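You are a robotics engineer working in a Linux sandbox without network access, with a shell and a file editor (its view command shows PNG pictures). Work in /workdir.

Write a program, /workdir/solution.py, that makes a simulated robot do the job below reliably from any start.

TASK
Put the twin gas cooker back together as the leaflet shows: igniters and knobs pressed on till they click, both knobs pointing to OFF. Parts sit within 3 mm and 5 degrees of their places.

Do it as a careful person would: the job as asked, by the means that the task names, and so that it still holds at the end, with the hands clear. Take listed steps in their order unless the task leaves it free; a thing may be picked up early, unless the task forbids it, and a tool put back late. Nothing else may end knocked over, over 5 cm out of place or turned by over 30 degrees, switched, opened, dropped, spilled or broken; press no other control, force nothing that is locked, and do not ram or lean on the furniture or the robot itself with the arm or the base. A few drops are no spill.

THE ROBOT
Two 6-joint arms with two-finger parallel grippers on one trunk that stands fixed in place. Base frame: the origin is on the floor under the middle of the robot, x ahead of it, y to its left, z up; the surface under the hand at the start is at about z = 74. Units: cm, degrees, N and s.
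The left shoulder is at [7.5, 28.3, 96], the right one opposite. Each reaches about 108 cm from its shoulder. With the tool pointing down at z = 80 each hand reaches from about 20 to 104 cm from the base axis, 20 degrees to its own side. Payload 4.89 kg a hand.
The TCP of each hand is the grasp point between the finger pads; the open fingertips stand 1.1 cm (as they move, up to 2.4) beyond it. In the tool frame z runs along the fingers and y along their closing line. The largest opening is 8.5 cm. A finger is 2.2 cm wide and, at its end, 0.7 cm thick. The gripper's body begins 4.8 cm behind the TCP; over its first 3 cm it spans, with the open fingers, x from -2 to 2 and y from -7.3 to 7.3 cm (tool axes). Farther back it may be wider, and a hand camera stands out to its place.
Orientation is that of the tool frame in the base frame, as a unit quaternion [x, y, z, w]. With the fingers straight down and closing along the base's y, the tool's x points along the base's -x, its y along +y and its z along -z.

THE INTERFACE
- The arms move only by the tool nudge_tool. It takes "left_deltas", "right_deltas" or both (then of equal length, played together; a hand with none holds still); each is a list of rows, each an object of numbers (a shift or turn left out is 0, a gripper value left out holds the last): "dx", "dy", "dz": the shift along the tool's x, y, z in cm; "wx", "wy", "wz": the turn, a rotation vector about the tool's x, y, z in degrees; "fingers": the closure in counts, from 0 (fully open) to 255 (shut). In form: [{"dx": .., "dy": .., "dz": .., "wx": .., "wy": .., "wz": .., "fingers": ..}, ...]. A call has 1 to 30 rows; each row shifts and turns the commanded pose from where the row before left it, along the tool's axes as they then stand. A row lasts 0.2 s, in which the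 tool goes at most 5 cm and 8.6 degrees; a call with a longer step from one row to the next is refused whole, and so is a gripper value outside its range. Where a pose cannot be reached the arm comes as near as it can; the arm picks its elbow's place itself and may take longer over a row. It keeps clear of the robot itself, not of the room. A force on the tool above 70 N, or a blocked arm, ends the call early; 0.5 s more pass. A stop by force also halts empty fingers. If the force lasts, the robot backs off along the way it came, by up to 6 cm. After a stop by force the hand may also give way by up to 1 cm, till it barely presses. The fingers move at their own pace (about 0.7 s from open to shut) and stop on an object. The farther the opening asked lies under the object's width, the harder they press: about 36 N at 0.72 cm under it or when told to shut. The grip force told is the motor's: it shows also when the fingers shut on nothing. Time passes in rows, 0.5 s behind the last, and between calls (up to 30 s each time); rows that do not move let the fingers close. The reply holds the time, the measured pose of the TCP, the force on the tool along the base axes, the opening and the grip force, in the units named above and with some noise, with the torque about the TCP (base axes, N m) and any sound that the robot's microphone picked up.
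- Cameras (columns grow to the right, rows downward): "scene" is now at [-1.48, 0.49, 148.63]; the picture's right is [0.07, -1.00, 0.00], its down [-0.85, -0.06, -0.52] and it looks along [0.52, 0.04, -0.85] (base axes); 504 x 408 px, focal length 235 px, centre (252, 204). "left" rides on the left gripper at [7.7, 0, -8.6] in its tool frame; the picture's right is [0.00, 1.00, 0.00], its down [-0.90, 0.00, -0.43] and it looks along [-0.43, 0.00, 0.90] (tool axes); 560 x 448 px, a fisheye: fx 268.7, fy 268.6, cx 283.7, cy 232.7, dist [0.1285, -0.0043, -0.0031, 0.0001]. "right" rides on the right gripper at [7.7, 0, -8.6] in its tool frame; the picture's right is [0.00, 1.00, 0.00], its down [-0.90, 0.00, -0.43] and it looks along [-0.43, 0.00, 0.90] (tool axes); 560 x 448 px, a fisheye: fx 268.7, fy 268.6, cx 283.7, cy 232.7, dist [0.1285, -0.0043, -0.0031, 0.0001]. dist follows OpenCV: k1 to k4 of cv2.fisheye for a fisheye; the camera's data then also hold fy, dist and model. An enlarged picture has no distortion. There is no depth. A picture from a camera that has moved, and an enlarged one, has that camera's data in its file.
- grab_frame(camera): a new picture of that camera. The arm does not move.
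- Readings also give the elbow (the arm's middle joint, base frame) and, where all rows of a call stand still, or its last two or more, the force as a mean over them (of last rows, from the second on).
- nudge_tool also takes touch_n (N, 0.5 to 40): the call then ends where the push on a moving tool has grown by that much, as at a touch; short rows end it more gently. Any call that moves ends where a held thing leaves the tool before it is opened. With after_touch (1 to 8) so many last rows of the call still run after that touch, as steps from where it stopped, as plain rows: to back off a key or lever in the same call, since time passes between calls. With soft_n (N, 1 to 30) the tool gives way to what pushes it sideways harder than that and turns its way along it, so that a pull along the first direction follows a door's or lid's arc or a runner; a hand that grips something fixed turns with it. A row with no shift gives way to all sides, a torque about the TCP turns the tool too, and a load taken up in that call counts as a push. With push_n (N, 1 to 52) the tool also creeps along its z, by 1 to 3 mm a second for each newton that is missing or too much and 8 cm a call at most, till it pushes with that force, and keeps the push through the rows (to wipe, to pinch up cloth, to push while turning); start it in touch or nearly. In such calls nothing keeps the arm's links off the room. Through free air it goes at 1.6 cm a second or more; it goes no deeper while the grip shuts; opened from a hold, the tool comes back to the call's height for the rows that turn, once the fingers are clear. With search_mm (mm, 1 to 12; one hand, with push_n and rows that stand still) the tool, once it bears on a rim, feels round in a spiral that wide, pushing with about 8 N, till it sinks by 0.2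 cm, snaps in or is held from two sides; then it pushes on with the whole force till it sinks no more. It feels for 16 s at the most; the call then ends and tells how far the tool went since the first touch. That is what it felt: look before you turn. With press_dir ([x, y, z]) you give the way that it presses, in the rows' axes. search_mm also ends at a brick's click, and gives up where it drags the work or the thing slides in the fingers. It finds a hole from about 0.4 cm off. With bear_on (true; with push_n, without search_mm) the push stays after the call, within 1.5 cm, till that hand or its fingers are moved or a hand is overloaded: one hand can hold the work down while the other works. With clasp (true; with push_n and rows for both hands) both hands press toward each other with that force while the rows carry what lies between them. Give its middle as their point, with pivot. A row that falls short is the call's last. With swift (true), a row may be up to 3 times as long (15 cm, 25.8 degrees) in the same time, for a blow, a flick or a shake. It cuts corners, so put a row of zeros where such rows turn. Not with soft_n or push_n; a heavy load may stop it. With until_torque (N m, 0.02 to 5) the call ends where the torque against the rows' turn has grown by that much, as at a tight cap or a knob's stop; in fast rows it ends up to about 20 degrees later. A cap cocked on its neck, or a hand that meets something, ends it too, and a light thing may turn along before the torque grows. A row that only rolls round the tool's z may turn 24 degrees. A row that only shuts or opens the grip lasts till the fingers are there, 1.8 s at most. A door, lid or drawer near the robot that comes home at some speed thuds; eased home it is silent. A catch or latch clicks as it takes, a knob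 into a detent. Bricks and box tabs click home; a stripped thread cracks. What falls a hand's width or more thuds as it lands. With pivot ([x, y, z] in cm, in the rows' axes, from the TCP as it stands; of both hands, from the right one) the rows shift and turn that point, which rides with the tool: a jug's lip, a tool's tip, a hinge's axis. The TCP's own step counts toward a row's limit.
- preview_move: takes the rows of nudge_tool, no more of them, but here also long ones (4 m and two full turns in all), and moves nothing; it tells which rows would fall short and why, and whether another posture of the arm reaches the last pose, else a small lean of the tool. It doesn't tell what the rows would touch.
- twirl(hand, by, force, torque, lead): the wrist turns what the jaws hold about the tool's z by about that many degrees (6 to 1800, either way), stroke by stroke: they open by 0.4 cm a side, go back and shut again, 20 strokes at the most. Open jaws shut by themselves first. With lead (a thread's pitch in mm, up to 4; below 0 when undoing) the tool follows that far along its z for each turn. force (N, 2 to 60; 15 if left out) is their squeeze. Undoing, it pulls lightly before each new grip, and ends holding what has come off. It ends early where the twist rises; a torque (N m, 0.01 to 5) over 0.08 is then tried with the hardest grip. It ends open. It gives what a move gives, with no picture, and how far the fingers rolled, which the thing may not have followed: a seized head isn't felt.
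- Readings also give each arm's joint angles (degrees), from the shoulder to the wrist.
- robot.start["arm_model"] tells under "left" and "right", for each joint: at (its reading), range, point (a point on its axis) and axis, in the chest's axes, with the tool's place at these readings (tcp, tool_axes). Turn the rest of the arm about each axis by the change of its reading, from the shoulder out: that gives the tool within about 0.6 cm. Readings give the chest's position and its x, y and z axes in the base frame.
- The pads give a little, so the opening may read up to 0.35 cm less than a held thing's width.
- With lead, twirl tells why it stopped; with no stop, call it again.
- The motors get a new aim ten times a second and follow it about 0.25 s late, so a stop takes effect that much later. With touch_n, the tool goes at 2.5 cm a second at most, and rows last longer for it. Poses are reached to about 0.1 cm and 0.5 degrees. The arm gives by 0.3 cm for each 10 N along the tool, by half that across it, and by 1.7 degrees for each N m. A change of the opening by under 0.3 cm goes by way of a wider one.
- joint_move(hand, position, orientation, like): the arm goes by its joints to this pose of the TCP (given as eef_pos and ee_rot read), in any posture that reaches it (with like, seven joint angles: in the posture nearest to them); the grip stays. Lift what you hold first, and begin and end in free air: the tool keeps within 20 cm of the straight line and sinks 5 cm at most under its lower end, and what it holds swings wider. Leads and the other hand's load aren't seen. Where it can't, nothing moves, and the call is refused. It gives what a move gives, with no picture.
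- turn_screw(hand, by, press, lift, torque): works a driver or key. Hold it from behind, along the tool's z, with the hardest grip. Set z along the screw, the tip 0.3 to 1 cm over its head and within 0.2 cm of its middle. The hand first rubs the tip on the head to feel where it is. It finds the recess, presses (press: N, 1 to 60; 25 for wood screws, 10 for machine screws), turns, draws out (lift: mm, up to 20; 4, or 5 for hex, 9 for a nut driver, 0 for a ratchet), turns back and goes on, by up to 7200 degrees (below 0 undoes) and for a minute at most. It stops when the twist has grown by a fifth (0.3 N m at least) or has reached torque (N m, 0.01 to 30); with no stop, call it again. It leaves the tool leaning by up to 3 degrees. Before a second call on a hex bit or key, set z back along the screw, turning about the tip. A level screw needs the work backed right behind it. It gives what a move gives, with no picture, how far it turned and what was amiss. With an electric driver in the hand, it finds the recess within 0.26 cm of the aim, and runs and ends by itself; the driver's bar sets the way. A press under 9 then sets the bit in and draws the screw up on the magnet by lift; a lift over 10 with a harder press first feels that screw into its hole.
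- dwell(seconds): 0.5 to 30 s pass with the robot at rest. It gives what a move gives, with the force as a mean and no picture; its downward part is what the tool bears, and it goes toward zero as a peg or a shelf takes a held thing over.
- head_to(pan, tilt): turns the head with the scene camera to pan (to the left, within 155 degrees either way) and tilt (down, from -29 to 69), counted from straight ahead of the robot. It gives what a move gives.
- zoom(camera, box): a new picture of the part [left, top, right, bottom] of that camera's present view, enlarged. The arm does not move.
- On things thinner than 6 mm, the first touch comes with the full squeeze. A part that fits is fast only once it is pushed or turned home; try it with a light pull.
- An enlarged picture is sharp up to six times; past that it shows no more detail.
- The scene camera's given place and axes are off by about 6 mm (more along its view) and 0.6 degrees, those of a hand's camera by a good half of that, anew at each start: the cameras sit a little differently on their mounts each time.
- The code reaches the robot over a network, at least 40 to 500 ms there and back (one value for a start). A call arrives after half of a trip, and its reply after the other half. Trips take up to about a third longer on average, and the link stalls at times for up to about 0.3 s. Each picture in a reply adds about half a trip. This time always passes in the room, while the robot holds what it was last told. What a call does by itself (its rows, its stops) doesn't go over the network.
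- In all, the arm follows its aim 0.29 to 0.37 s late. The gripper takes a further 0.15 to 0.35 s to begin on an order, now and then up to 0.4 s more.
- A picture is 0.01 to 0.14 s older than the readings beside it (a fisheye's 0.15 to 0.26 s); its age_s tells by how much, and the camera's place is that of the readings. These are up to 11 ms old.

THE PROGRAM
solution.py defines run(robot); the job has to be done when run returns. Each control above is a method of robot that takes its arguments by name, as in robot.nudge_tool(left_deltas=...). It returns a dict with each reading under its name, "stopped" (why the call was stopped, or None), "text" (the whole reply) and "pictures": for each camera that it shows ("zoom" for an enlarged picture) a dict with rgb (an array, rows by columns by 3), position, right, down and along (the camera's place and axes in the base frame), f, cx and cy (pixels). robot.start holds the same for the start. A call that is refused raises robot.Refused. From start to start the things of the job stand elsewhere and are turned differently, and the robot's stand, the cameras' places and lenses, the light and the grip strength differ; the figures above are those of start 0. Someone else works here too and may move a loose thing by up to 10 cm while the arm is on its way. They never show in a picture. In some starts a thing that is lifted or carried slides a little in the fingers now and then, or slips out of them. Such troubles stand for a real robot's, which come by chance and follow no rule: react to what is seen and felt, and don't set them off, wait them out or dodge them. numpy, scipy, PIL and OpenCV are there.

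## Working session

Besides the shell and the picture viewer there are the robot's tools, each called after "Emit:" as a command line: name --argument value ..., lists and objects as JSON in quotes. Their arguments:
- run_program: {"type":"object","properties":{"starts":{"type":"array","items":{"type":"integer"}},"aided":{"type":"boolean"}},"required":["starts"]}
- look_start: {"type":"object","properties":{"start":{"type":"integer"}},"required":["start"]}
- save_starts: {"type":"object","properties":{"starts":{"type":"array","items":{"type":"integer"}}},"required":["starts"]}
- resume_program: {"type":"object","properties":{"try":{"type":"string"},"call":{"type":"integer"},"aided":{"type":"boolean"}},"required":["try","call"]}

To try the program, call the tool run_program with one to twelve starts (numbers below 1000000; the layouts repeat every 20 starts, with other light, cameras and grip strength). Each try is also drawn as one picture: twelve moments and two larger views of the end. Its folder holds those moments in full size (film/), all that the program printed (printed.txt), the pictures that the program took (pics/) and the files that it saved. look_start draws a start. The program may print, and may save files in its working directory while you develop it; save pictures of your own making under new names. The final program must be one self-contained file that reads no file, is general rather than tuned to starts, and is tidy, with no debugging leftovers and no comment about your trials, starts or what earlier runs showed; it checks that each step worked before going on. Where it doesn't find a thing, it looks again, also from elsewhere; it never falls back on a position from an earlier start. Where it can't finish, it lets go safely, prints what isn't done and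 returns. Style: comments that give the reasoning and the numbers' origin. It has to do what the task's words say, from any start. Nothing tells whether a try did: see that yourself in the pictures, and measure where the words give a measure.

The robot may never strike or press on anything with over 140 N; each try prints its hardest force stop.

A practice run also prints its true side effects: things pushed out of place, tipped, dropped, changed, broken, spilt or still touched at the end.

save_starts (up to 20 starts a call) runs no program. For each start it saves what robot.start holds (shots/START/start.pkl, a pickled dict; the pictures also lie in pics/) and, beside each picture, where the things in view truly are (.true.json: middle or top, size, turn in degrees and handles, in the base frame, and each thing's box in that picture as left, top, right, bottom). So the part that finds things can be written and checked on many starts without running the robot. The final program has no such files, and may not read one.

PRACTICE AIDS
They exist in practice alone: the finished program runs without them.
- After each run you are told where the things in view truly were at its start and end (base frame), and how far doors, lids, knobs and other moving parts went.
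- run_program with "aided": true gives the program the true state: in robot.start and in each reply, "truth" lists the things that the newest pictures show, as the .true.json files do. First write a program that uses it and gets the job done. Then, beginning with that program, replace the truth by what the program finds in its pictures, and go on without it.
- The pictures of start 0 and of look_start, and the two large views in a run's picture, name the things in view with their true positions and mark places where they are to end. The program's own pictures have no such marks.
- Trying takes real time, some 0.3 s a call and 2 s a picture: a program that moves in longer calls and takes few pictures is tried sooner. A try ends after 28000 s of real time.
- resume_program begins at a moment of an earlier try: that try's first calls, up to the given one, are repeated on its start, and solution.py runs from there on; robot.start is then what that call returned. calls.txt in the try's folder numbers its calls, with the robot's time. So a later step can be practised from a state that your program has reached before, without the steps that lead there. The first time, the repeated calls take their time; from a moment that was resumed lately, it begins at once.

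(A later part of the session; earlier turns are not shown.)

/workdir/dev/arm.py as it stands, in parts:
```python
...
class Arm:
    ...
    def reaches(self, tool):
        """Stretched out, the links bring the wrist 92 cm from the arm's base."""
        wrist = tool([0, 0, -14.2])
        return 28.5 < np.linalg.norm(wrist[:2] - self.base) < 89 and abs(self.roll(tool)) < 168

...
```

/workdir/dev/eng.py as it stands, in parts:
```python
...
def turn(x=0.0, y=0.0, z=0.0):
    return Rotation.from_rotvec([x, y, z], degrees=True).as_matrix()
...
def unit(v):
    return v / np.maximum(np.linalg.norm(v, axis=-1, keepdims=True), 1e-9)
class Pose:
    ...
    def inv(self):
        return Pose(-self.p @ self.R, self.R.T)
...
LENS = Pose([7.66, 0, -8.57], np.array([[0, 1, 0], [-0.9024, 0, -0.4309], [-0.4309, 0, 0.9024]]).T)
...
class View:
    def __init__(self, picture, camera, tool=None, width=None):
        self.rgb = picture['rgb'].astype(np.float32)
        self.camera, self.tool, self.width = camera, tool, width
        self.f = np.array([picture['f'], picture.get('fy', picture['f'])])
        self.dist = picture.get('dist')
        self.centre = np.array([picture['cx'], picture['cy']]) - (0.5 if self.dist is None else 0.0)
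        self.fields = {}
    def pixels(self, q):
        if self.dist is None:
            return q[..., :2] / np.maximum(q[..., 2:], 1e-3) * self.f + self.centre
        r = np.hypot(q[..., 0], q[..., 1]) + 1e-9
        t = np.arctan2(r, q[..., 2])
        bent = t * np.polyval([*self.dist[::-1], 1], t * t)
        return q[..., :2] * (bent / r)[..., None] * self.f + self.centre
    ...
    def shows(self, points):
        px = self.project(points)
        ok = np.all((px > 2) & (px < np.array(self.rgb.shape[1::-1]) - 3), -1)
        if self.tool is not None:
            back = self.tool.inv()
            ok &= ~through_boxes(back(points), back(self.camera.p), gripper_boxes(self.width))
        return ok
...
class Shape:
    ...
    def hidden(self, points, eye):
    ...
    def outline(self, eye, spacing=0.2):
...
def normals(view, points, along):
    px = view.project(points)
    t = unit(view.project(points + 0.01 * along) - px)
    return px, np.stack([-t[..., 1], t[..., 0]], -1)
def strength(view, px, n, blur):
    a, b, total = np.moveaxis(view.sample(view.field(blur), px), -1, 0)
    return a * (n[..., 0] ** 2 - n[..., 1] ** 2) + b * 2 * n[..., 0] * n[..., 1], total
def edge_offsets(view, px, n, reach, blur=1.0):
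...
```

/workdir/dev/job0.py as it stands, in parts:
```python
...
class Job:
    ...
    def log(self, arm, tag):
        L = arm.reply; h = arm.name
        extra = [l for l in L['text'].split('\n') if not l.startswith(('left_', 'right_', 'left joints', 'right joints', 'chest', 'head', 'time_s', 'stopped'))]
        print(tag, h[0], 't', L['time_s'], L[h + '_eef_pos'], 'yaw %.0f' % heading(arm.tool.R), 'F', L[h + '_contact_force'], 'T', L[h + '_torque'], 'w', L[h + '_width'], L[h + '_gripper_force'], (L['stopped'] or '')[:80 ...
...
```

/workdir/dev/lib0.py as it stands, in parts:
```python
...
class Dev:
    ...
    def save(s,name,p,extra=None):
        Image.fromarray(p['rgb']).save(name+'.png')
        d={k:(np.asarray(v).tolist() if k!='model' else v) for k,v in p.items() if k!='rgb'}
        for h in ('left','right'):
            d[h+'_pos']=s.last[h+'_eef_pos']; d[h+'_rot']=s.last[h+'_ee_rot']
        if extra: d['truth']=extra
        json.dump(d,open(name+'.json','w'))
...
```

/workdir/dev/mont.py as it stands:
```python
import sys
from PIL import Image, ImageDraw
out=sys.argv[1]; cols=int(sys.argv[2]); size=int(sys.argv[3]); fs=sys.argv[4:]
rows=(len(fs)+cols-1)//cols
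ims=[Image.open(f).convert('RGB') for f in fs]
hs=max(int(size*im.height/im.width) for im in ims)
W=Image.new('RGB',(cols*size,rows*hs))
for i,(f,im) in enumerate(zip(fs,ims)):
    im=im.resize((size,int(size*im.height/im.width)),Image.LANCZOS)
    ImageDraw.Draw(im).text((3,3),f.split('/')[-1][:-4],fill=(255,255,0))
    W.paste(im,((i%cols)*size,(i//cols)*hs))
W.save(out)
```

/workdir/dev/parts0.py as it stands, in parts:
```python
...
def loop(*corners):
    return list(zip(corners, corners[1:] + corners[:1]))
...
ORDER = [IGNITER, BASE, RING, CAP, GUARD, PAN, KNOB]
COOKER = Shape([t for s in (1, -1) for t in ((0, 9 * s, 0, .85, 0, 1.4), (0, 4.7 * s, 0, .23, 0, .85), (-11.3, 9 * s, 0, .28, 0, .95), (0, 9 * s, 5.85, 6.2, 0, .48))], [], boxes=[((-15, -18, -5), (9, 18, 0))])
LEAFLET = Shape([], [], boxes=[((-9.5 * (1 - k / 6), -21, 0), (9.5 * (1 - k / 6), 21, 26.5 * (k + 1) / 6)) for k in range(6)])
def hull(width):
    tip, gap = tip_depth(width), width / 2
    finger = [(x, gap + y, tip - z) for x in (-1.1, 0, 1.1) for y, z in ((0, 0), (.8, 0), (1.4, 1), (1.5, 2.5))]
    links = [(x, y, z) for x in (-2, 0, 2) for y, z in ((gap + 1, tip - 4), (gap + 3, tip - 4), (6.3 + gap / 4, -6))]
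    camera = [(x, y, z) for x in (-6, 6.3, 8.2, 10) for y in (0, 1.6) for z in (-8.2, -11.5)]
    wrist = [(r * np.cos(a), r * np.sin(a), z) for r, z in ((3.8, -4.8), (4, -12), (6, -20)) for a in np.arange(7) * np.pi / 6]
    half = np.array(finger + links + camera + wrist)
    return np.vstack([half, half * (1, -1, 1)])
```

```bash
cd /workdir/runs; grep -E -A14 "^== guard 1" 013_start216/log.txt | grep -v "truth  " | head -8 | cut -c1-330; echo; awk '/^== /{p=($2=="pan")} p' 013_start219/log.txt | cut -c1-210 | head -20; tail -3 013_start214/calls.txt | cut -c1-400; grep -n "" 013_start216/calls.txt | sed -n 28,36p | cut -c1-200
```

```text
== guard 1 left score 2.75 yaws 15 -30
above l t 49.6 [42.47, 40.5, 85.16] yaw 15 F [1.4, -0.9, 0.3] T [0.02, -0.01, -0.01] w 1.93 0.1  []
   truth pre [41.0, 47.0, 76.6] -16.0 0 [74.0, 79.2]
down l t 54.0 [42.68, 40.64, 79.49] yaw 15 F [0.8, -0.1, 0.6] T [-0.03, 0.0, -0.02] w 1.93 0.1  []
grip l t 55.3 [42.67, 40.64, 79.49] yaw 15 F [-0.5, -0.1, -0.4] T [-0.01, 0.01, 0.01] w 0.02 21.1  []
--
== guard 1 left score 2.79 yaws 15 -30
above l t 71.9 [46.76, 34.85, 85.15] yaw 15 F [0.5, 0.5, 1.1] T [0.02, -0.04, 0.0] w 1.91 0.1  []

== pan -1 right score 1.73 yaws -15 30
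above r t 97.4 [40.7, -34.15, 82.45] yaw -15 F [0.0, -0.3, -0.1] T [0.0, -0.02, 0.03] w 2.04 0.0  []
   truth pre [38.8, -41.6, 75.2] 51.0 0 [74.0, 76.5]
down r t 102.0 [40.84, -34.06, 77.74] yaw -15 F [0.1, 0.6, -0.2] T [-0.03, 0.01, -0.04] w 2.04 0.0  []
grip r t 103.7 [40.85, -34.07, 77.75] yaw -15 F [0.0, 1.0, -0.1] T [-0.15, 0.08, 0.04] w 0.6 20.7  []
   truth grip [38.9, -41.5, 75.3] 51.0 0 [74.0, 76.5]
lift 65 r t 111.4 [38.05, -44.52, 91.69] yaw -14 F [-0.6, 0.2, -3.9] T [0.03, -0.01, 0.03] w 0.56 20.4  []
   truth lift [37.8, -45.6, 83.5] 30.0 64 [73.5, 93.6]
over r t 118.0 [61.09, -11.66, 100.67] yaw 30 F [-0.8, 0.0, -2.9] T [0.06, 0.01, 0.01] w 0.56 20.1  []
   truth over [61.7, -12.7, 92.5] 75.0 64 [82.5, 102.5]
lowered r t 129.1 [55.75, -2.45, 88.65] yaw 30 F [1.3, 1.0, -2.9] T [0.09, 0.08, -0.06] w 0.6 20.2  []
   truth lowered [59.5, -9.0, 85.4] 96.0 6 [83.1, 87.7]
   truth guard [59.4, -8.9, 81.6] -86.0 0 [79.0, 84.2]
touch -0.04 r t 131.7 [55.63, -2.15, 87.27] yaw 30 F [-0.5, 0.0, -2.4] T [0.08, 0.04, 0.0] w 0.58 20.2 stopped in row 9 (right hand): the force on the tool changed by as much as was a []
push -0.07 r t 133.5 [55.63, -2.2, 87.27] yaw 30 F [-0.1, 0.2, 2.0] T [0.14, -0.05, 0.03] w 0.58 20.6  []
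open r t 136.1 [55.62, -2.2, 87.27] yaw 30 F [-0.2, 0.7, -0.1] T [0.05, 0.02, -0.02] w 1.41 0.0  []
   truth end [59.5, -9.0, 84.7] 96.0 0 [83.5, 86.0]
== pan 1 left score 1.85 yaws 15 -30
above l t 148.9 [69.07, 35.08, 82.38] yaw 15 F [0.5, 0.2, 0.6] T [0.01, -0.04, -0.01] w 2.08 0.1  []
   truth pre [67.1, 42.6, 75.2] -75.0 0 [74.0, 76.5]
71 79.4 s preview_move
72 79.5 s preview_move
73 83.9 s nudge_tool
28:28 49.7 s grab_frame
29:29 51.2 s nudge_tool
30:30 54.0 s nudge_tool
31:31 55.3 s nudge_tool
32:32 56.6 s nudge_tool
33:33 61.0 s nudge_tool
34:34 61.1 s grab_frame
35:35 64.8 s nudge_tool
36:36 64.9 s grab_frame
```

```bash
cd /workdir/runs/011_start204; python3 ../../dev/mont.py ../../pics/m1.png 7 280 $(for st in pre over overz end; do for k in igniter base ring cap guard pan knob; do ls *_${k}_$st.png | tail -1; done; done)
```

```text
(no output)
```

View /workdir/pics/m1.png

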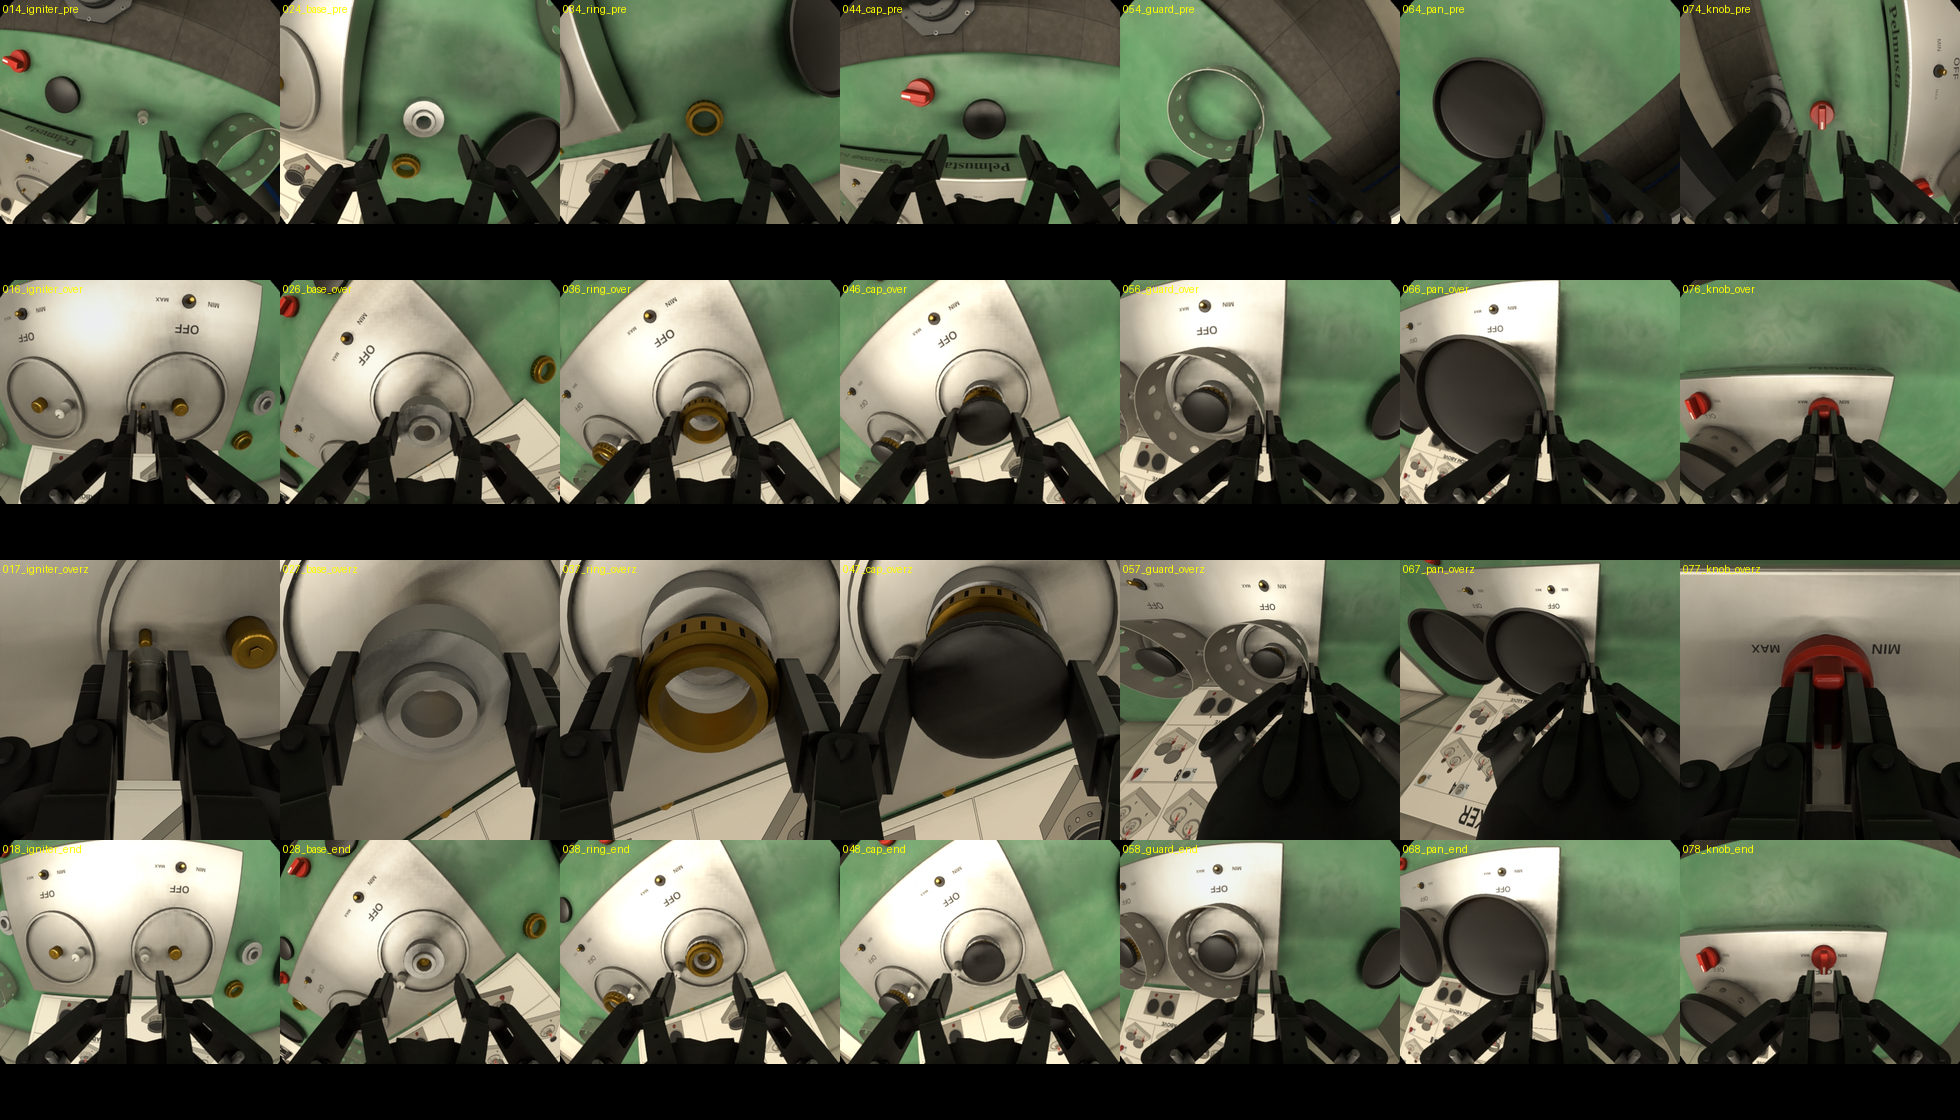

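```bash
cd /workdir/dev; cat > fit.py <<'EOF'

def shifted(pose, x, about=(0, 0, 0)):
    """The pose, moved by x: a shift in cm and a turn in degrees about a point, all in its own axes."""
    R = turn(*x[3:6])
    return pose @ Pose(x[:3] + about - R @ about, R)


def seen_outline(view, shape, pose, others=()):
    eye = view.camera.p
    spacing = 3 * np.linalg.norm(eye - pose.p) / view.f[0]
    points, along = shape.outline(pose.inv()(eye), spacing)
    keep = view.shows(pose(points))
    for other, at in others:
        keep &= ~other.hidden((at.inv() @ pose)(points), at.inv()(eye))
    return points[keep], along[keep]


def agreement(view, points, along, blur=1.0):
    px, n = normals(view, points, along)
    s, total = strength(view, px, n, blur)
    return s / (total + 0.004 / blur ** 2)


def refine(shape, pose, views, spread, reaches=(6, 4, 3, 2, 1.5), others=(), about=(0, 0, 0), log=None):
    spread = np.r_[spread, np.zeros(12 - len(spread))]
    free, x = np.flatnonzero(spread), np.zeros(12)
    for reach in reaches:
        rows, gaps, weights = [], [], []
        for view in views:
            def project(x, points):
                return view.pixels((shifted(view.camera, x[6:]).inv() @ shifted(pose, x, about))(points))
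            points, along = seen_outline(view, shape, shifted(pose, x, about), others)
            if not len(points):
                continue
            px = project(x, points)
            t = unit(project(x, points + 0.01 * along) - px)
            n = np.c_[-t[:, 1], t[:, 0]]
            gap, power = edge_offsets(view, px, n, reach * view.zoom, 0.7 * view.zoom)
            rows.append(np.array([((project(x + 0.01 * np.eye(12)[i], points) - px) * n).sum(1) * 100 for i in free]).T / view.zoom)
            gaps.append(gap / view.zoom)
            weights.append(power ** 2 / (power ** 2 + (0.12 / view.zoom) ** 2))
            if log is not None and reach == reaches[-1]: log.append((view, points, px, n, gap, weights[-1]))
        if not rows:
            break
        J, gap, weight = np.vstack(rows), np.concatenate(gaps), np.concatenate(weights)
        step = np.zeros(len(free))
        for scale in reach * np.array([0.6, 0.4, 0.3, 0.3]):
            w = weight / (1 + ((gap - J @ step) / scale) ** 2) ** 2 / 4
            step = np.linalg.solve(J.T @ (w[:, None] * J) + np.diag(spread[free] ** -2), J.T @ (w * gap) - x[free] / spread[free] ** 2)
        x[free] += step
    return shifted(pose, x, about), x[6:]


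def sweep(view, shape, pose, shifts, blur=1.5, others=()):
    """How well the outline agrees with the picture when the shape is moved by each of the shifts."""
    points, along = seen_outline(view, shape, pose, others)
    if len(points) < 8:
        return np.zeros(len(shifts))
    pick = np.linspace(0, len(points) - 1, min(len(points), 150)).astype(int)
    points, along = pose(points[pick]), along[pick] @ pose.R.T
    _, n = normals(view, points, along)
    s, total = strength(view, view.project(points + shifts[:, None]), n, blur)
    return (s / (total + 0.004 / blur ** 2)).mean(1)


def grid(reach_x, reach_y, step):
    x, y = np.meshgrid(*(step * np.arange(-round(r / step), round(r / step) + 1) for r in (reach_x, reach_y)))
    return np.c_[x.ravel(), y.ravel(), np.zeros(x.size)]
EOF
python3 - <<'EOF'
s=open('eng.py').read()
s=s.replace("        self.fields = {}\n","        self.zoom = max(1.0, (self.f[0] / 270) ** 0.5)\n        self.fields = {}\n")
open('eng.py','w').write(s)
s=open('parts0.py').read()
i=s.index('COOKER = '); j=s.index('LEAFLET = ')
s=s[:i]+'''COOKER = Shape([t for s in (1, -1) for t in ((0, 9 * s, 0, .85, 0, 1.35), (0, 4.7 * s, 0, .23, 0, .85), (-11.3, 9 * s, 0, .28, 0, .95), (0, 9 * s, 5.85, 6.17, 0, .46))],
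  [r for s in (1, -1) for r in ((0, 9 * s, .85, 1.35), (0, 9 * s, .85, 0), (-11.3, 9 * s, .7, .1), (0, 9 * s, 5.85, .46), (0, 9 * s, 6.17, .46), (0, 9 * s, 6.35, 0), (0, 9 * s, 5.85, 0))],
  lines=loop((-15, -18, 0), (9, -18, 0), (9, 18, 0), (-15, 18, 0)), boxes=[((-14.95, -17.95, -5), (8.95, 17.95, -0.05))])
'''+s[j:]
s=s.replace("LEAFLET = Shape([], [], ","LEAFLET = Shape([], [], lines=loop((-9.5, -21, 0), (0, -21, 26.5), (0, 21, 26.5), (-9.5, 21, 0)), ")
open('parts0.py','w').write(s)
open('ut.py','w').write('''import json,glob,os,sys,time
from PIL import Image
for _f in ('eng','fit','parts0'): exec(open('/workdir/dev/'+_f+'.py').read())
DOWN=np.diag([-1.,1,-1])
def heading(R): return np.degrees(np.arctan2(-R[0,1],R[1,1]))
def load(name,hand=None,mounts=None,width=8.5):
    name=name[:-4] if name.endswith('.png') else name
    p=json.load(open(name+'.json')); p['rgb']=np.array(Image.open(name+'.png').convert('RGB'))
    hand=p.get('hand',hand)
    if hand=='scene':
        v=View(p,Pose(p['position'],np.array([p['right'],p['down'],p['along']]).T))
    else:
        tool=Pose(p[hand+'_pos'],Rotation.from_quat(p[hand+'_rot']).as_matrix())
        v=View(p,shifted(tool@LENS,np.array(mounts[hand]) if mounts else np.zeros(6)),tool,p.get('width',width))
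    v.truth=p.get('truth'); v.raw=p; v.hand=hand; v.name=name
    return v
def true_cooker(T):
    b=[t for t in T if t['name']=='cooker body'][0]; R=turn(z=b['yaw']+90)
    return Pose(np.array([*b['centre'][:2],79])+R@(2,0,0),R)
def true_parts(T):
    return [(k,Pose([*t['centre'][:2],t['centre'][2]-k.height/2 if t['tilt']>1 else t['foot_top_z'][0]],turn(z=t['yaw']+90)),t) for t in T for k in ORDER if k.name==t['name']]
def draw(v,items,up=1,im=None,others=()):
    if im is None: im=cv2.resize((255*(v.rgb/255)**.7).astype(np.uint8),None,fx=up,fy=up,interpolation=cv2.INTER_CUBIC)
    for shape,pose in items:
        P,T=seen_outline(v,shape,pose,others)
        for q in v.project(pose(P)): cv2.circle(im,tuple(int(round(c*16)) for c in (q+0.5)*up-0.5),12,(255,0,255),-1,shift=4)
    return im
def crop(im,c,h):
    im=cv2.copyMakeBorder(im,h,h,h,h,cv2.BORDER_CONSTANT); x,y=np.clip(np.round(c).astype(int),0,np.array(im.shape[1::-1])-2*h); return im[y:y+2*h,x:x+2*h]
def sheet(ims,cols,out='/workdir/pics/m1.png',size=None):
    if size: ims=[cv2.resize(i,(size,int(size*i.shape[0]/i.shape[1])),interpolation=cv2.INTER_AREA) for i in ims]
    h=max(i.shape[0] for i in ims); w=max(i.shape[1] for i in ims); rows=-(-len(ims)//cols)
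    W=np.zeros((rows*h,cols*w,3),np.uint8)
    for k,i in enumerate(ims): W[k//cols*h:k//cols*h+i.shape[0],k%cols*w:k%cols*w+i.shape[1]]=i
    Image.fromarray(W).save(out)
np.set_printoptions(precision=3,suppress=True,linewidth=200)
''')
EOF
cat > t1.py <<'EOF'
from ut import *
import pickle
# coarse cooker + leaflet search in the scene picture
for s in range(20):
    st=pickle.load(open(f'/workdir/shots/{s}/start.pkl','rb')); p=st['pictures']['scene']
    T=json.load(open(glob.glob(f'/workdir/shots/{s}/pics/*scene.true.json')[0])); T=T if isinstance(T,list) else T['things']
    v=View(p,Pose(p['position'],np.array([p['right'],p['down'],p['along']]).T)); t0=time.time()
    sh=grid(28,32,0.8); res=[]
    for yaw in range(-18,19,3):
        c=Pose([60,0,79],turn(z=yaw)); sc=sweep(v,COOKER,c,sh,1.0); k=sc.argmax(); res.append((sc[k],yaw,c.p+sh[k],sc))
    b=max(res,key=lambda r:r[0]); tr=true_cooker(T)
    far=np.linalg.norm(sh+(60,0,79)-b[2],axis=1)>4; second=max(r[3][far].max() for r in res)
    c,_=refine(COOKER,Pose(b[2],turn(z=b[1])),[v],[2,2,0,0,0,5],(3,2,1.5))
    sh=grid(12,12,0.8); res=[]
    for yaw in range(-9,10,3):
        l=c@Pose([22,0,-5],turn(z=yaw)); sc=sweep(v,LEAFLET,l,sh,1.0,[(COOKER,c)]); k=sc.argmax(); res.append((sc[k],yaw,l.p+sh[k]))
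    l=max(res,key=lambda r:r[0]); tl=[t for t in T if t['name']=='leaflet']
    print(s,'%.2f %.2f'%(b[0],second),c.p-tr.p,'%.1f'%(heading(c.R)-heading(tr.R)),'| %.2f'%l[0],l[2][:2],tl and (tl[0]['centre'][:2],tl[0]['size']),'%.1fs'%(time.time()-t0))
EOF
python3 t1.py
```

```text
0 0.78 0.46 [-0.157 -0.094  0.   ] -0.1 | 0.90 [83.443  5.772] ([77.8, 5.6], [42.0, 19.3, 26.5]) 1.4s
1 0.83 0.40 [-0.898  0.616  0.   ] 0.1 | 0.81 [82.571 10.804] ([77.9, 10.0], [42.0, 19.3, 26.5]) 1.3s
2 0.73 0.38 [-0.793 -0.325  0.   ] -0.1 | 0.87 [88.302  3.003] ([77.9, 10.0], [42.0, 19.3, 26.5]) 1.3s
3 0.70 0.39 [-1.367 -0.635  0.   ] -0.0 | 0.87 [91.43   3.383] ([87.1, 4.0], [42.0, 19.3, 26.5]) 1.3s
4 0.74 0.39 [-0.237 -0.085  0.   ] -0.5 | 0.88 [98.263  5.936] [] 1.3s
5 0.80 0.40 [-0.275  0.297  0.   ] 0.7 | 0.85 [ 98.223 -14.829] [] 1.3s
6 0.76 0.39 [-1.57  -0.904  0.   ] 0.4 | 0.84 [91.92  -7.981] ([82.9, 0.0], [42.0, 19.3, 26.5]) 1.2s
7 0.77 0.40 [0.232 1.017 0.   ] 0.9 | 0.73 [77.829  7.279] ([72.0, 12.7], [42.0, 19.3, 26.5]) 1.2s
8 0.72 0.40 [-0.396  0.323  0.   ] 0.5 | 0.90 [83.36  11.075] ([77.1, 10.4], [42.0, 19.3, 26.5]) 1.3s
9 0.74 0.40 [ 0.961 -0.417  0.   ] -0.5 | 0.86 [83.86   0.676] ([78.0, 0.2], [42.0, 19.3, 26.5]) 1.2s
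10 0.73 0.38 [-0.877  0.331  0.   ] 0.1 | 0.91 [93.719  0.3  ] ([87.9, 0.0], [42.0, 19.3, 26.5]) 1.4s
11 0.78 0.47 [ 1.671 -0.197  0.   ] -0.5 | 0.87 [97.27  4.73] ([87.9, 5.0], [42.0, 19.3, 26.5]) 1.4s
12 0.75 0.43 [1.05  0.103 0.   ] 0.5 | 0.80 [86.427  9.849] ([77.9, 10.0], [42.0, 19.3, 26.5]) 1.3s
13 0.80 0.42 [-1.528  0.278  0.   ] -0.3 | 0.86 [86.972 -5.019] ([77.9, 5.0], [42.0, 19.3, 26.5]) 1.4s
14 0.82 0.41 [-0.208 -0.682  0.   ] -0.1 | 0.78 [78.692 -0.007] ([72.8, 6.2], [42.0, 19.3, 26.5]) 1.3s
15 0.83 0.41 [0.021 0.152 0.   ] -0.8 | 0.89 [83.919  5.352] ([77.9, 5.0], [42.0, 19.3, 26.5]) 1.4s
16 0.83 0.42 [ 0.037 -0.801  0.   ] -0.3 | 0.90 [83.737 -2.508] ([76.8, -0.9], [42.0, 19.3, 26.5]) 1.2s
17 0.77 0.41 [-1.233  0.019  0.   ] -0.4 | 0.89 [91.466 12.065] ([82.9, 5.0], [42.0, 19.3, 26.5]) 1.2s
18 0.71 0.40 [ 0.401 -0.165  0.   ] -0.1 | 0.86 [100.569  -2.732] [] 1.0s
19 0.80 0.42 [-1.216  0.622  0.   ] 0.4 | 0.90 [ 92.284 -11.233] ([82.1, -3.5], [42.0, 19.3, 26.5]) 1.1s
```

```bash
cd /workdir/dev; cat > t2.py <<'EOF'
from ut import *
L=Shape([],[],lines=loop((-9.65,-21,0),(3.7,-21,26.5),(3.7,21,26.5),(-9.65,21,0)))
ims=[]
for n,h in (('scene2','scene'),('left_side','left'),('right_side','right')):
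    v=load('/workdir/runs/009_start102/'+n,h)
    ims.append(draw(v,[(L,Pose([77.9,10,74])),(COOKER,true_cooker(v.truth))],1.25))
sheet(ims,3)
EOF
python3 t2.py
```

```text
(no output)
```

View /workdir/pics/m1.png

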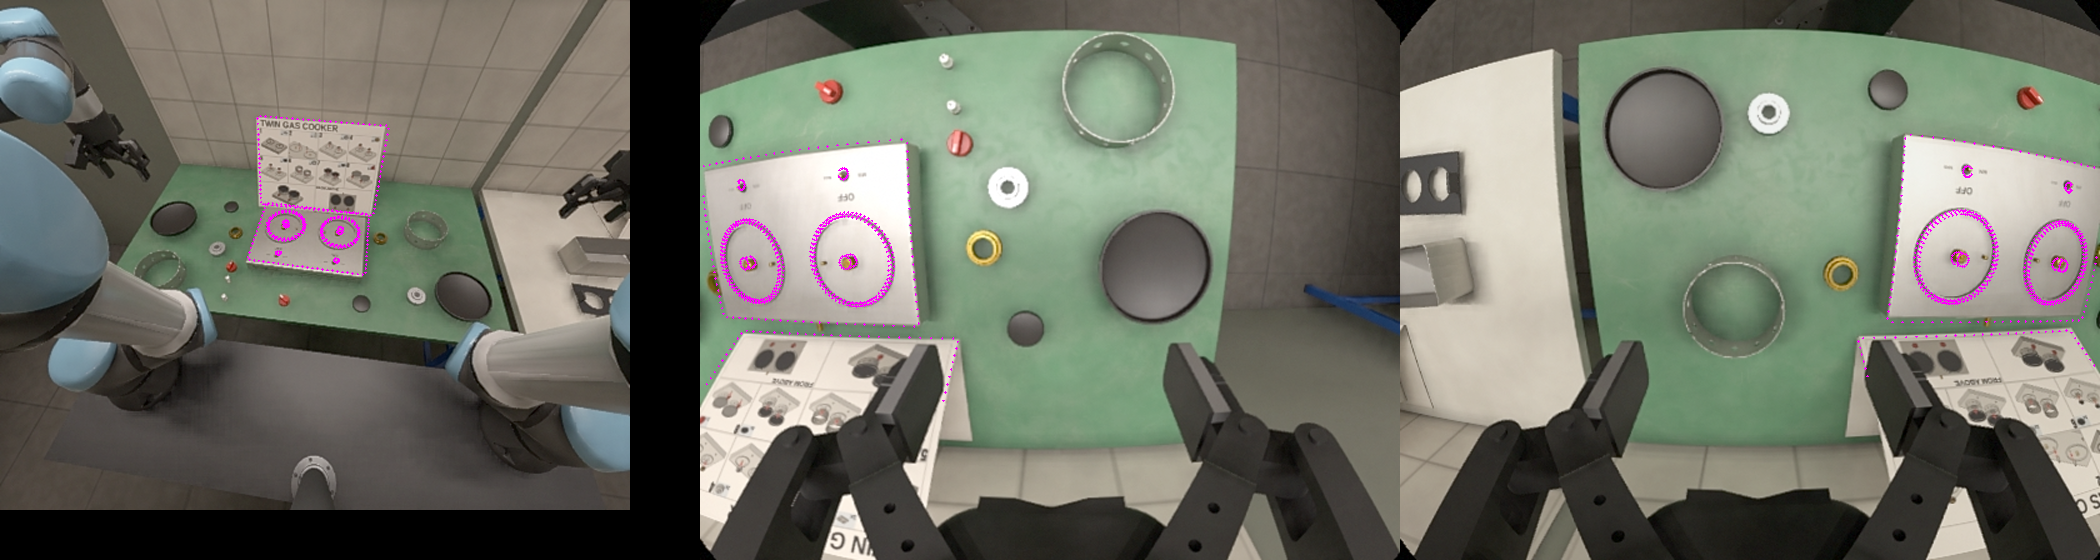

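```bash
cd /workdir/dev; python3 - <<'EOF'
s=open('parts0.py').read()
i=s.index('LEAFLET = '); j=s.index('def hull')
s=s[:i]+'''LEAFLET_FACE = Shape([], [], lines=loop((0, -21, 0), (13.35, -21, 26.5), (13.35, 21, 26.5), (0, 21, 0)))
LEAFLET = Shape([], [], boxes=[((13.35 * k / 8, -21, 0), (19.3, 21, 26.5 * (k + 1) / 8)) for k in range(8)])
'''+s[j:]
open('parts0.py','w').write(s)
EOF
cat > t3.py <<'EOF'
from ut import *
import pickle
runs=sorted(glob.glob('/workdir/runs/01[01]_start*')); out={}; R={}
def locate(shape,pose,v,reach,step,yaws=(0,),blur=1.5,others=()):
    sh=grid(reach,reach,step); best=None
    for y in yaws:
        c=pose@Pose(R=turn(z=y)); sc=sweep(v,shape,c,sh,blur,others); k=sc.argmax()
        if best is None or sc[k]>best[0]: best=sc[k],Pose(c.p+sh[k],c.R)
    return best
for r in runs:
    fs=sorted(glob.glob(r+'/*_cal.png'))
    if not fs: continue
    vs=[load(f) for f in fs]; tr=true_cooker(vs[0].truth); M={}; C={}
    for h in('left','right'):
        V=[v for v in vs if v.hand==h]; t0=time.time()
        s,c=locate(COOKER,shifted(tr,np.array([1.2,-.8,0,0,0,1])),V[1],3,.25,(-2,-1,0,1,2),2.5)
        log=[]; c,m=refine(COOKER,c,V,[2,2,1,0,0,3,.3,.3,.3,.4,.4,.4],(12,8,6,4,3,2,1.5,1.5),log=log)
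        M[h]=m.tolist(); C[h]=c
        g=np.concatenate([l[4] for l in log]); w=np.concatenate([l[5] for l in log])
        print(r[-3:],h[0],'%.2f'%s,c.p-tr.p,'%.2f'%(heading(c.R)-heading(tr.R)),m,'med %.2f'%np.median(abs(g[w>.5])),'%.1fs'%(time.time()-t0))
        for v,P,px,n,gap,w in log:
            jy=9*np.sign(P[:,1]); 
            for name,ctr in (('jet',np.c_[0*jy,jy]),('spin',np.c_[0*jy-11.3,jy])):
                d=P[:,:2]-ctr; rr=np.hypot(*d.T); o=np.c_[d/rr[:,None],0*rr]
                v.camera=shifted(v.tool@LENS,m); k=((v.project(c(P+.01*o))-v.project(c(P)))*n).sum(1)*100
                eye=c.inv()(v.camera.p); face=((eye[:2]-P[:,:2])*o[:,:2]).sum(1)/(eye[2]-P[:,2])
                for i in np.flatnonzero((rr<(6.5 if name=='jet' else 1))&(w>.5)&(abs(k)>3)): R.setdefault((name,round(rr[i],2),round(P[i,2],2)),[]).append((gap[i]/k[i],face[i]))
            for name,sel,o in (('front',P[:,0]<-14.9,(-1,0,0)),('back',P[:,0]>8.9,(1,0,0)),('side',abs(P[:,1])>17.9,None)):
                o=np.c_[0*jy,jy/9,0*jy] if o is None else np.array(o); k=((v.project(c(P+.01*o))-v.project(c(P)))*n).sum(1)*100
                for i in np.flatnonzero(sel&(w>.5)): R.setdefault((name,0,0),[]).append((gap[i]/k[i],0))
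    out[r]=(M,{h:(C[h].p,C[h].R) for h in C})
pickle.dump(out,open('cal.pkl','wb'))
for k,a in sorted(R.items()):
    a=np.array(a)
    if len(a)>200: print(k,len(a),'dr q25/50/75',np.percentile(a[:,0],[25,50,75]),'by facing',np.array([np.median(a[s,0]) if s.sum()>20 else np.nan for s in (a[:,1]<-.2,abs(a[:,1])<=.2,a[:,1]>.2)]))
EOF
python3 t3.py
```

```text
201 l 0.85 [ 0.112 -0.047 -0.266] 0.00 [-0.07  -0.096 -0.01   0.224 -0.142 -0.06 ] med 0.63 0.4s
201 r 0.77 [ 0.083 -0.061 -0.388] -0.24 [-0.03  -0.197 -0.463  0.198  0.044  0.015] med 0.42 0.4s
202 l 0.87 [0.129 0.04  0.06 ] -0.15 [-0.099 -0.184  0.022  0.404 -0.214 -0.038] med 0.44 0.4s
202 r 0.80 [ 0.113 -0.011 -0.25 ] -0.30 [ 0.012 -0.088 -0.401  0.018  0.047  0.081] med 0.45 0.4s
203 l 0.87 [ 0.056 -0.002 -0.334] -0.21 [-0.13   0.276  0.085  0.015  0.086  0.135] med 0.80 0.4s
203 r 0.78 [ 0.027  0.056 -0.422] -0.05 [ 0.043 -0.286 -0.458  0.294 -0.035  0.023] med 0.43 0.4s
204 l 0.86 [ 0.067 -0.03  -0.229] -0.26 [-0.168 -0.01  -0.239  0.163 -0.246 -0.099] med 0.42 0.4s
204 r 0.88 [ 0.098 -0.007 -0.582] -0.16 [0.13  0.065 0.025 0.299 0.051 0.011] med 0.76 0.4s
205 l 0.86 [ 0.081  0.014 -0.433] -0.09 [-0.023  0.349  0.138  0.119 -0.066 -0.031] med 0.79 0.4s
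205 r 0.87 [-0.025  0.    -0.236] 0.58 [-0.129  0.11   0.01   0.116 -0.047 -0.017] med 0.78 0.4s
207 l 0.88 [ 0.033  0.01  -0.01 ] 0.51 [-0.076  0.03  -0.047  0.089  0.161  0.13 ] med 0.43 0.4s
207 r 0.90 [ 0.073  0.006 -0.228] 0.25 [-0.004  0.283 -0.014  0.074 -0.227 -0.184] med 0.81 0.4s
208 l 0.85 [0.047 0.019 0.052] 0.19 [ 0.094  0.117  0.095  0.158  0.086 -0.018] med 0.83 0.4s
208 r 0.85 [ 0.009  0.03  -0.051] 0.48 [ 0.261 -0.396 -0.01   0.484  0.149 -0.036] med 0.44 0.4s
210 l 0.86 [ 0.134  0.015 -0.067] -0.34 [ 0.057  0.208  0.143 -0.001 -0.052 -0.074] med 0.77 0.4s
210 r 0.88 [0.073 0.    0.019] -0.36 [-0.102  0.105  0.104  0.031 -0.091 -0.023] med 0.44 0.4s
212 l 0.82 [ 0.056 -0.059 -0.288] -0.45 [-0.112 -0.058 -0.309  0.103 -0.042  0.133] med 0.42 0.4s
212 r 0.88 [ 0.102 -0.036 -0.205] -0.02 [-0.063  0.078  0.025  0.23   0.021  0.051] med 0.76 0.4s
214 l 0.82 [ 0.077 -0.013 -0.178] -0.04 [-0.248 -0.066 -0.345  0.228 -0.186 -0.006] med 0.42 0.4s
214 r 0.88 [ 0.137 -0.008 -0.366] -0.00 [-0.075  0.143 -0.049  0.086  0.014  0.104] med 0.78 0.4s
216 l 0.81 [ 0.042  0.038 -0.227] 0.11 [-0.204  0.234 -0.323 -0.229 -0.103  0.136] med 0.46 0.4s
216 r 0.88 [ 0.058 -0.031 -0.185] -0.11 [ 0.158 -0.164  0.012  0.281  0.144  0.042] med 0.45 0.4s
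219 l 0.83 [ 0.068  0.052 -0.21 ] -0.01 [-0.196 -0.077 -0.212  0.173 -0.325  0.054] med 0.42 0.4s
219 r 0.85 [ 0.049  0.026 -0.146] 0.05 [ 0.006 -0.035 -0.248  0.226  0.058  0.047] med 0.42 0.4s
('back', 0, 0) 324 dr q25/50/75 [-0.123 -0.068 -0.019] by facing [   nan -0.068    nan]
('front', 0, 0) 1776 dr q25/50/75 [-0.093 -0.032  0.04 ] by facing [   nan -0.032    nan]
('jet', np.float64(0.85), np.float64(0.0)) 2093 dr q25/50/75 [-0.023  0.022  0.047] by facing [  nan 0.029 0.015]
('jet', np.float64(0.85), np.float64(0.68)) 378 dr q25/50/75 [-0.024  0.04   0.059] by facing [ nan 0.04  nan]
('jet', np.float64(0.85), np.float64(1.35)) 3694 dr q25/50/75 [-0.048 -0.019  0.021] by facing [-0.026  0.003 -0.022]
('jet', np.float64(5.85), np.float64(0.0)) 10452 dr q25/50/75 [-0.065 -0.03   0.06 ] by facing [-0.047  0.019    nan]
('jet', np.float64(5.85), np.float64(0.46)) 18861 dr q25/50/75 [-0.039  0.     0.055] by facing [ 0.013 -0.016 -0.049]
('jet', np.float64(6.17), np.float64(0.23)) 231 dr q25/50/75 [-0.084 -0.054 -0.009] by facing [   nan -0.054    nan]
('jet', np.float64(6.17), np.float64(0.46)) 18883 dr q25/50/75 [-0.103 -0.034 -0.005] by facing [-0.02  -0.02  -0.112]
('jet', np.float64(6.35), np.float64(0.0)) 15627 dr q25/50/75 [-0.05 -0.01  0.02] by facing [-0.042  0.014 -0.029]
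('side', 0, 0) 2253 dr q25/50/75 [-0.05  -0.022 -0.007] by facing [   nan -0.022    nan]
('spin', np.float64(0.7), np.float64(0.1)) 3949 dr q25/50/75 [-0.062 -0.002  0.046] by facing [ 0.017 -0.019 -0.001]
```

```bash
cd /workdir/dev; cat > t4.py <<'EOF'
from ut import *
import pickle
cal=pickle.load(open('cal.pkl','rb')); r='/workdir/runs/011_start204'; M,C=cal[r]
fs=sorted(glob.glob(r+'/*_cal.png'))
ims=[]
for f in fs[:3]:
    v=load(f,mounts=M); c=Pose(*C[v.hand]); ims.append(draw(v,[(COOKER,c)],1.15))
for f in (glob.glob(r+'/*igniter_overz.png')[0],glob.glob(r+'/*base_overz.png')[0],glob.glob(r+'/*ring_overz.png')[1]):
    v=load(f,mounts=M); ims.append(draw(v,[],1.15))
sheet(ims,3)
EOF
python3 t4.py
```

```text
(no output)
```

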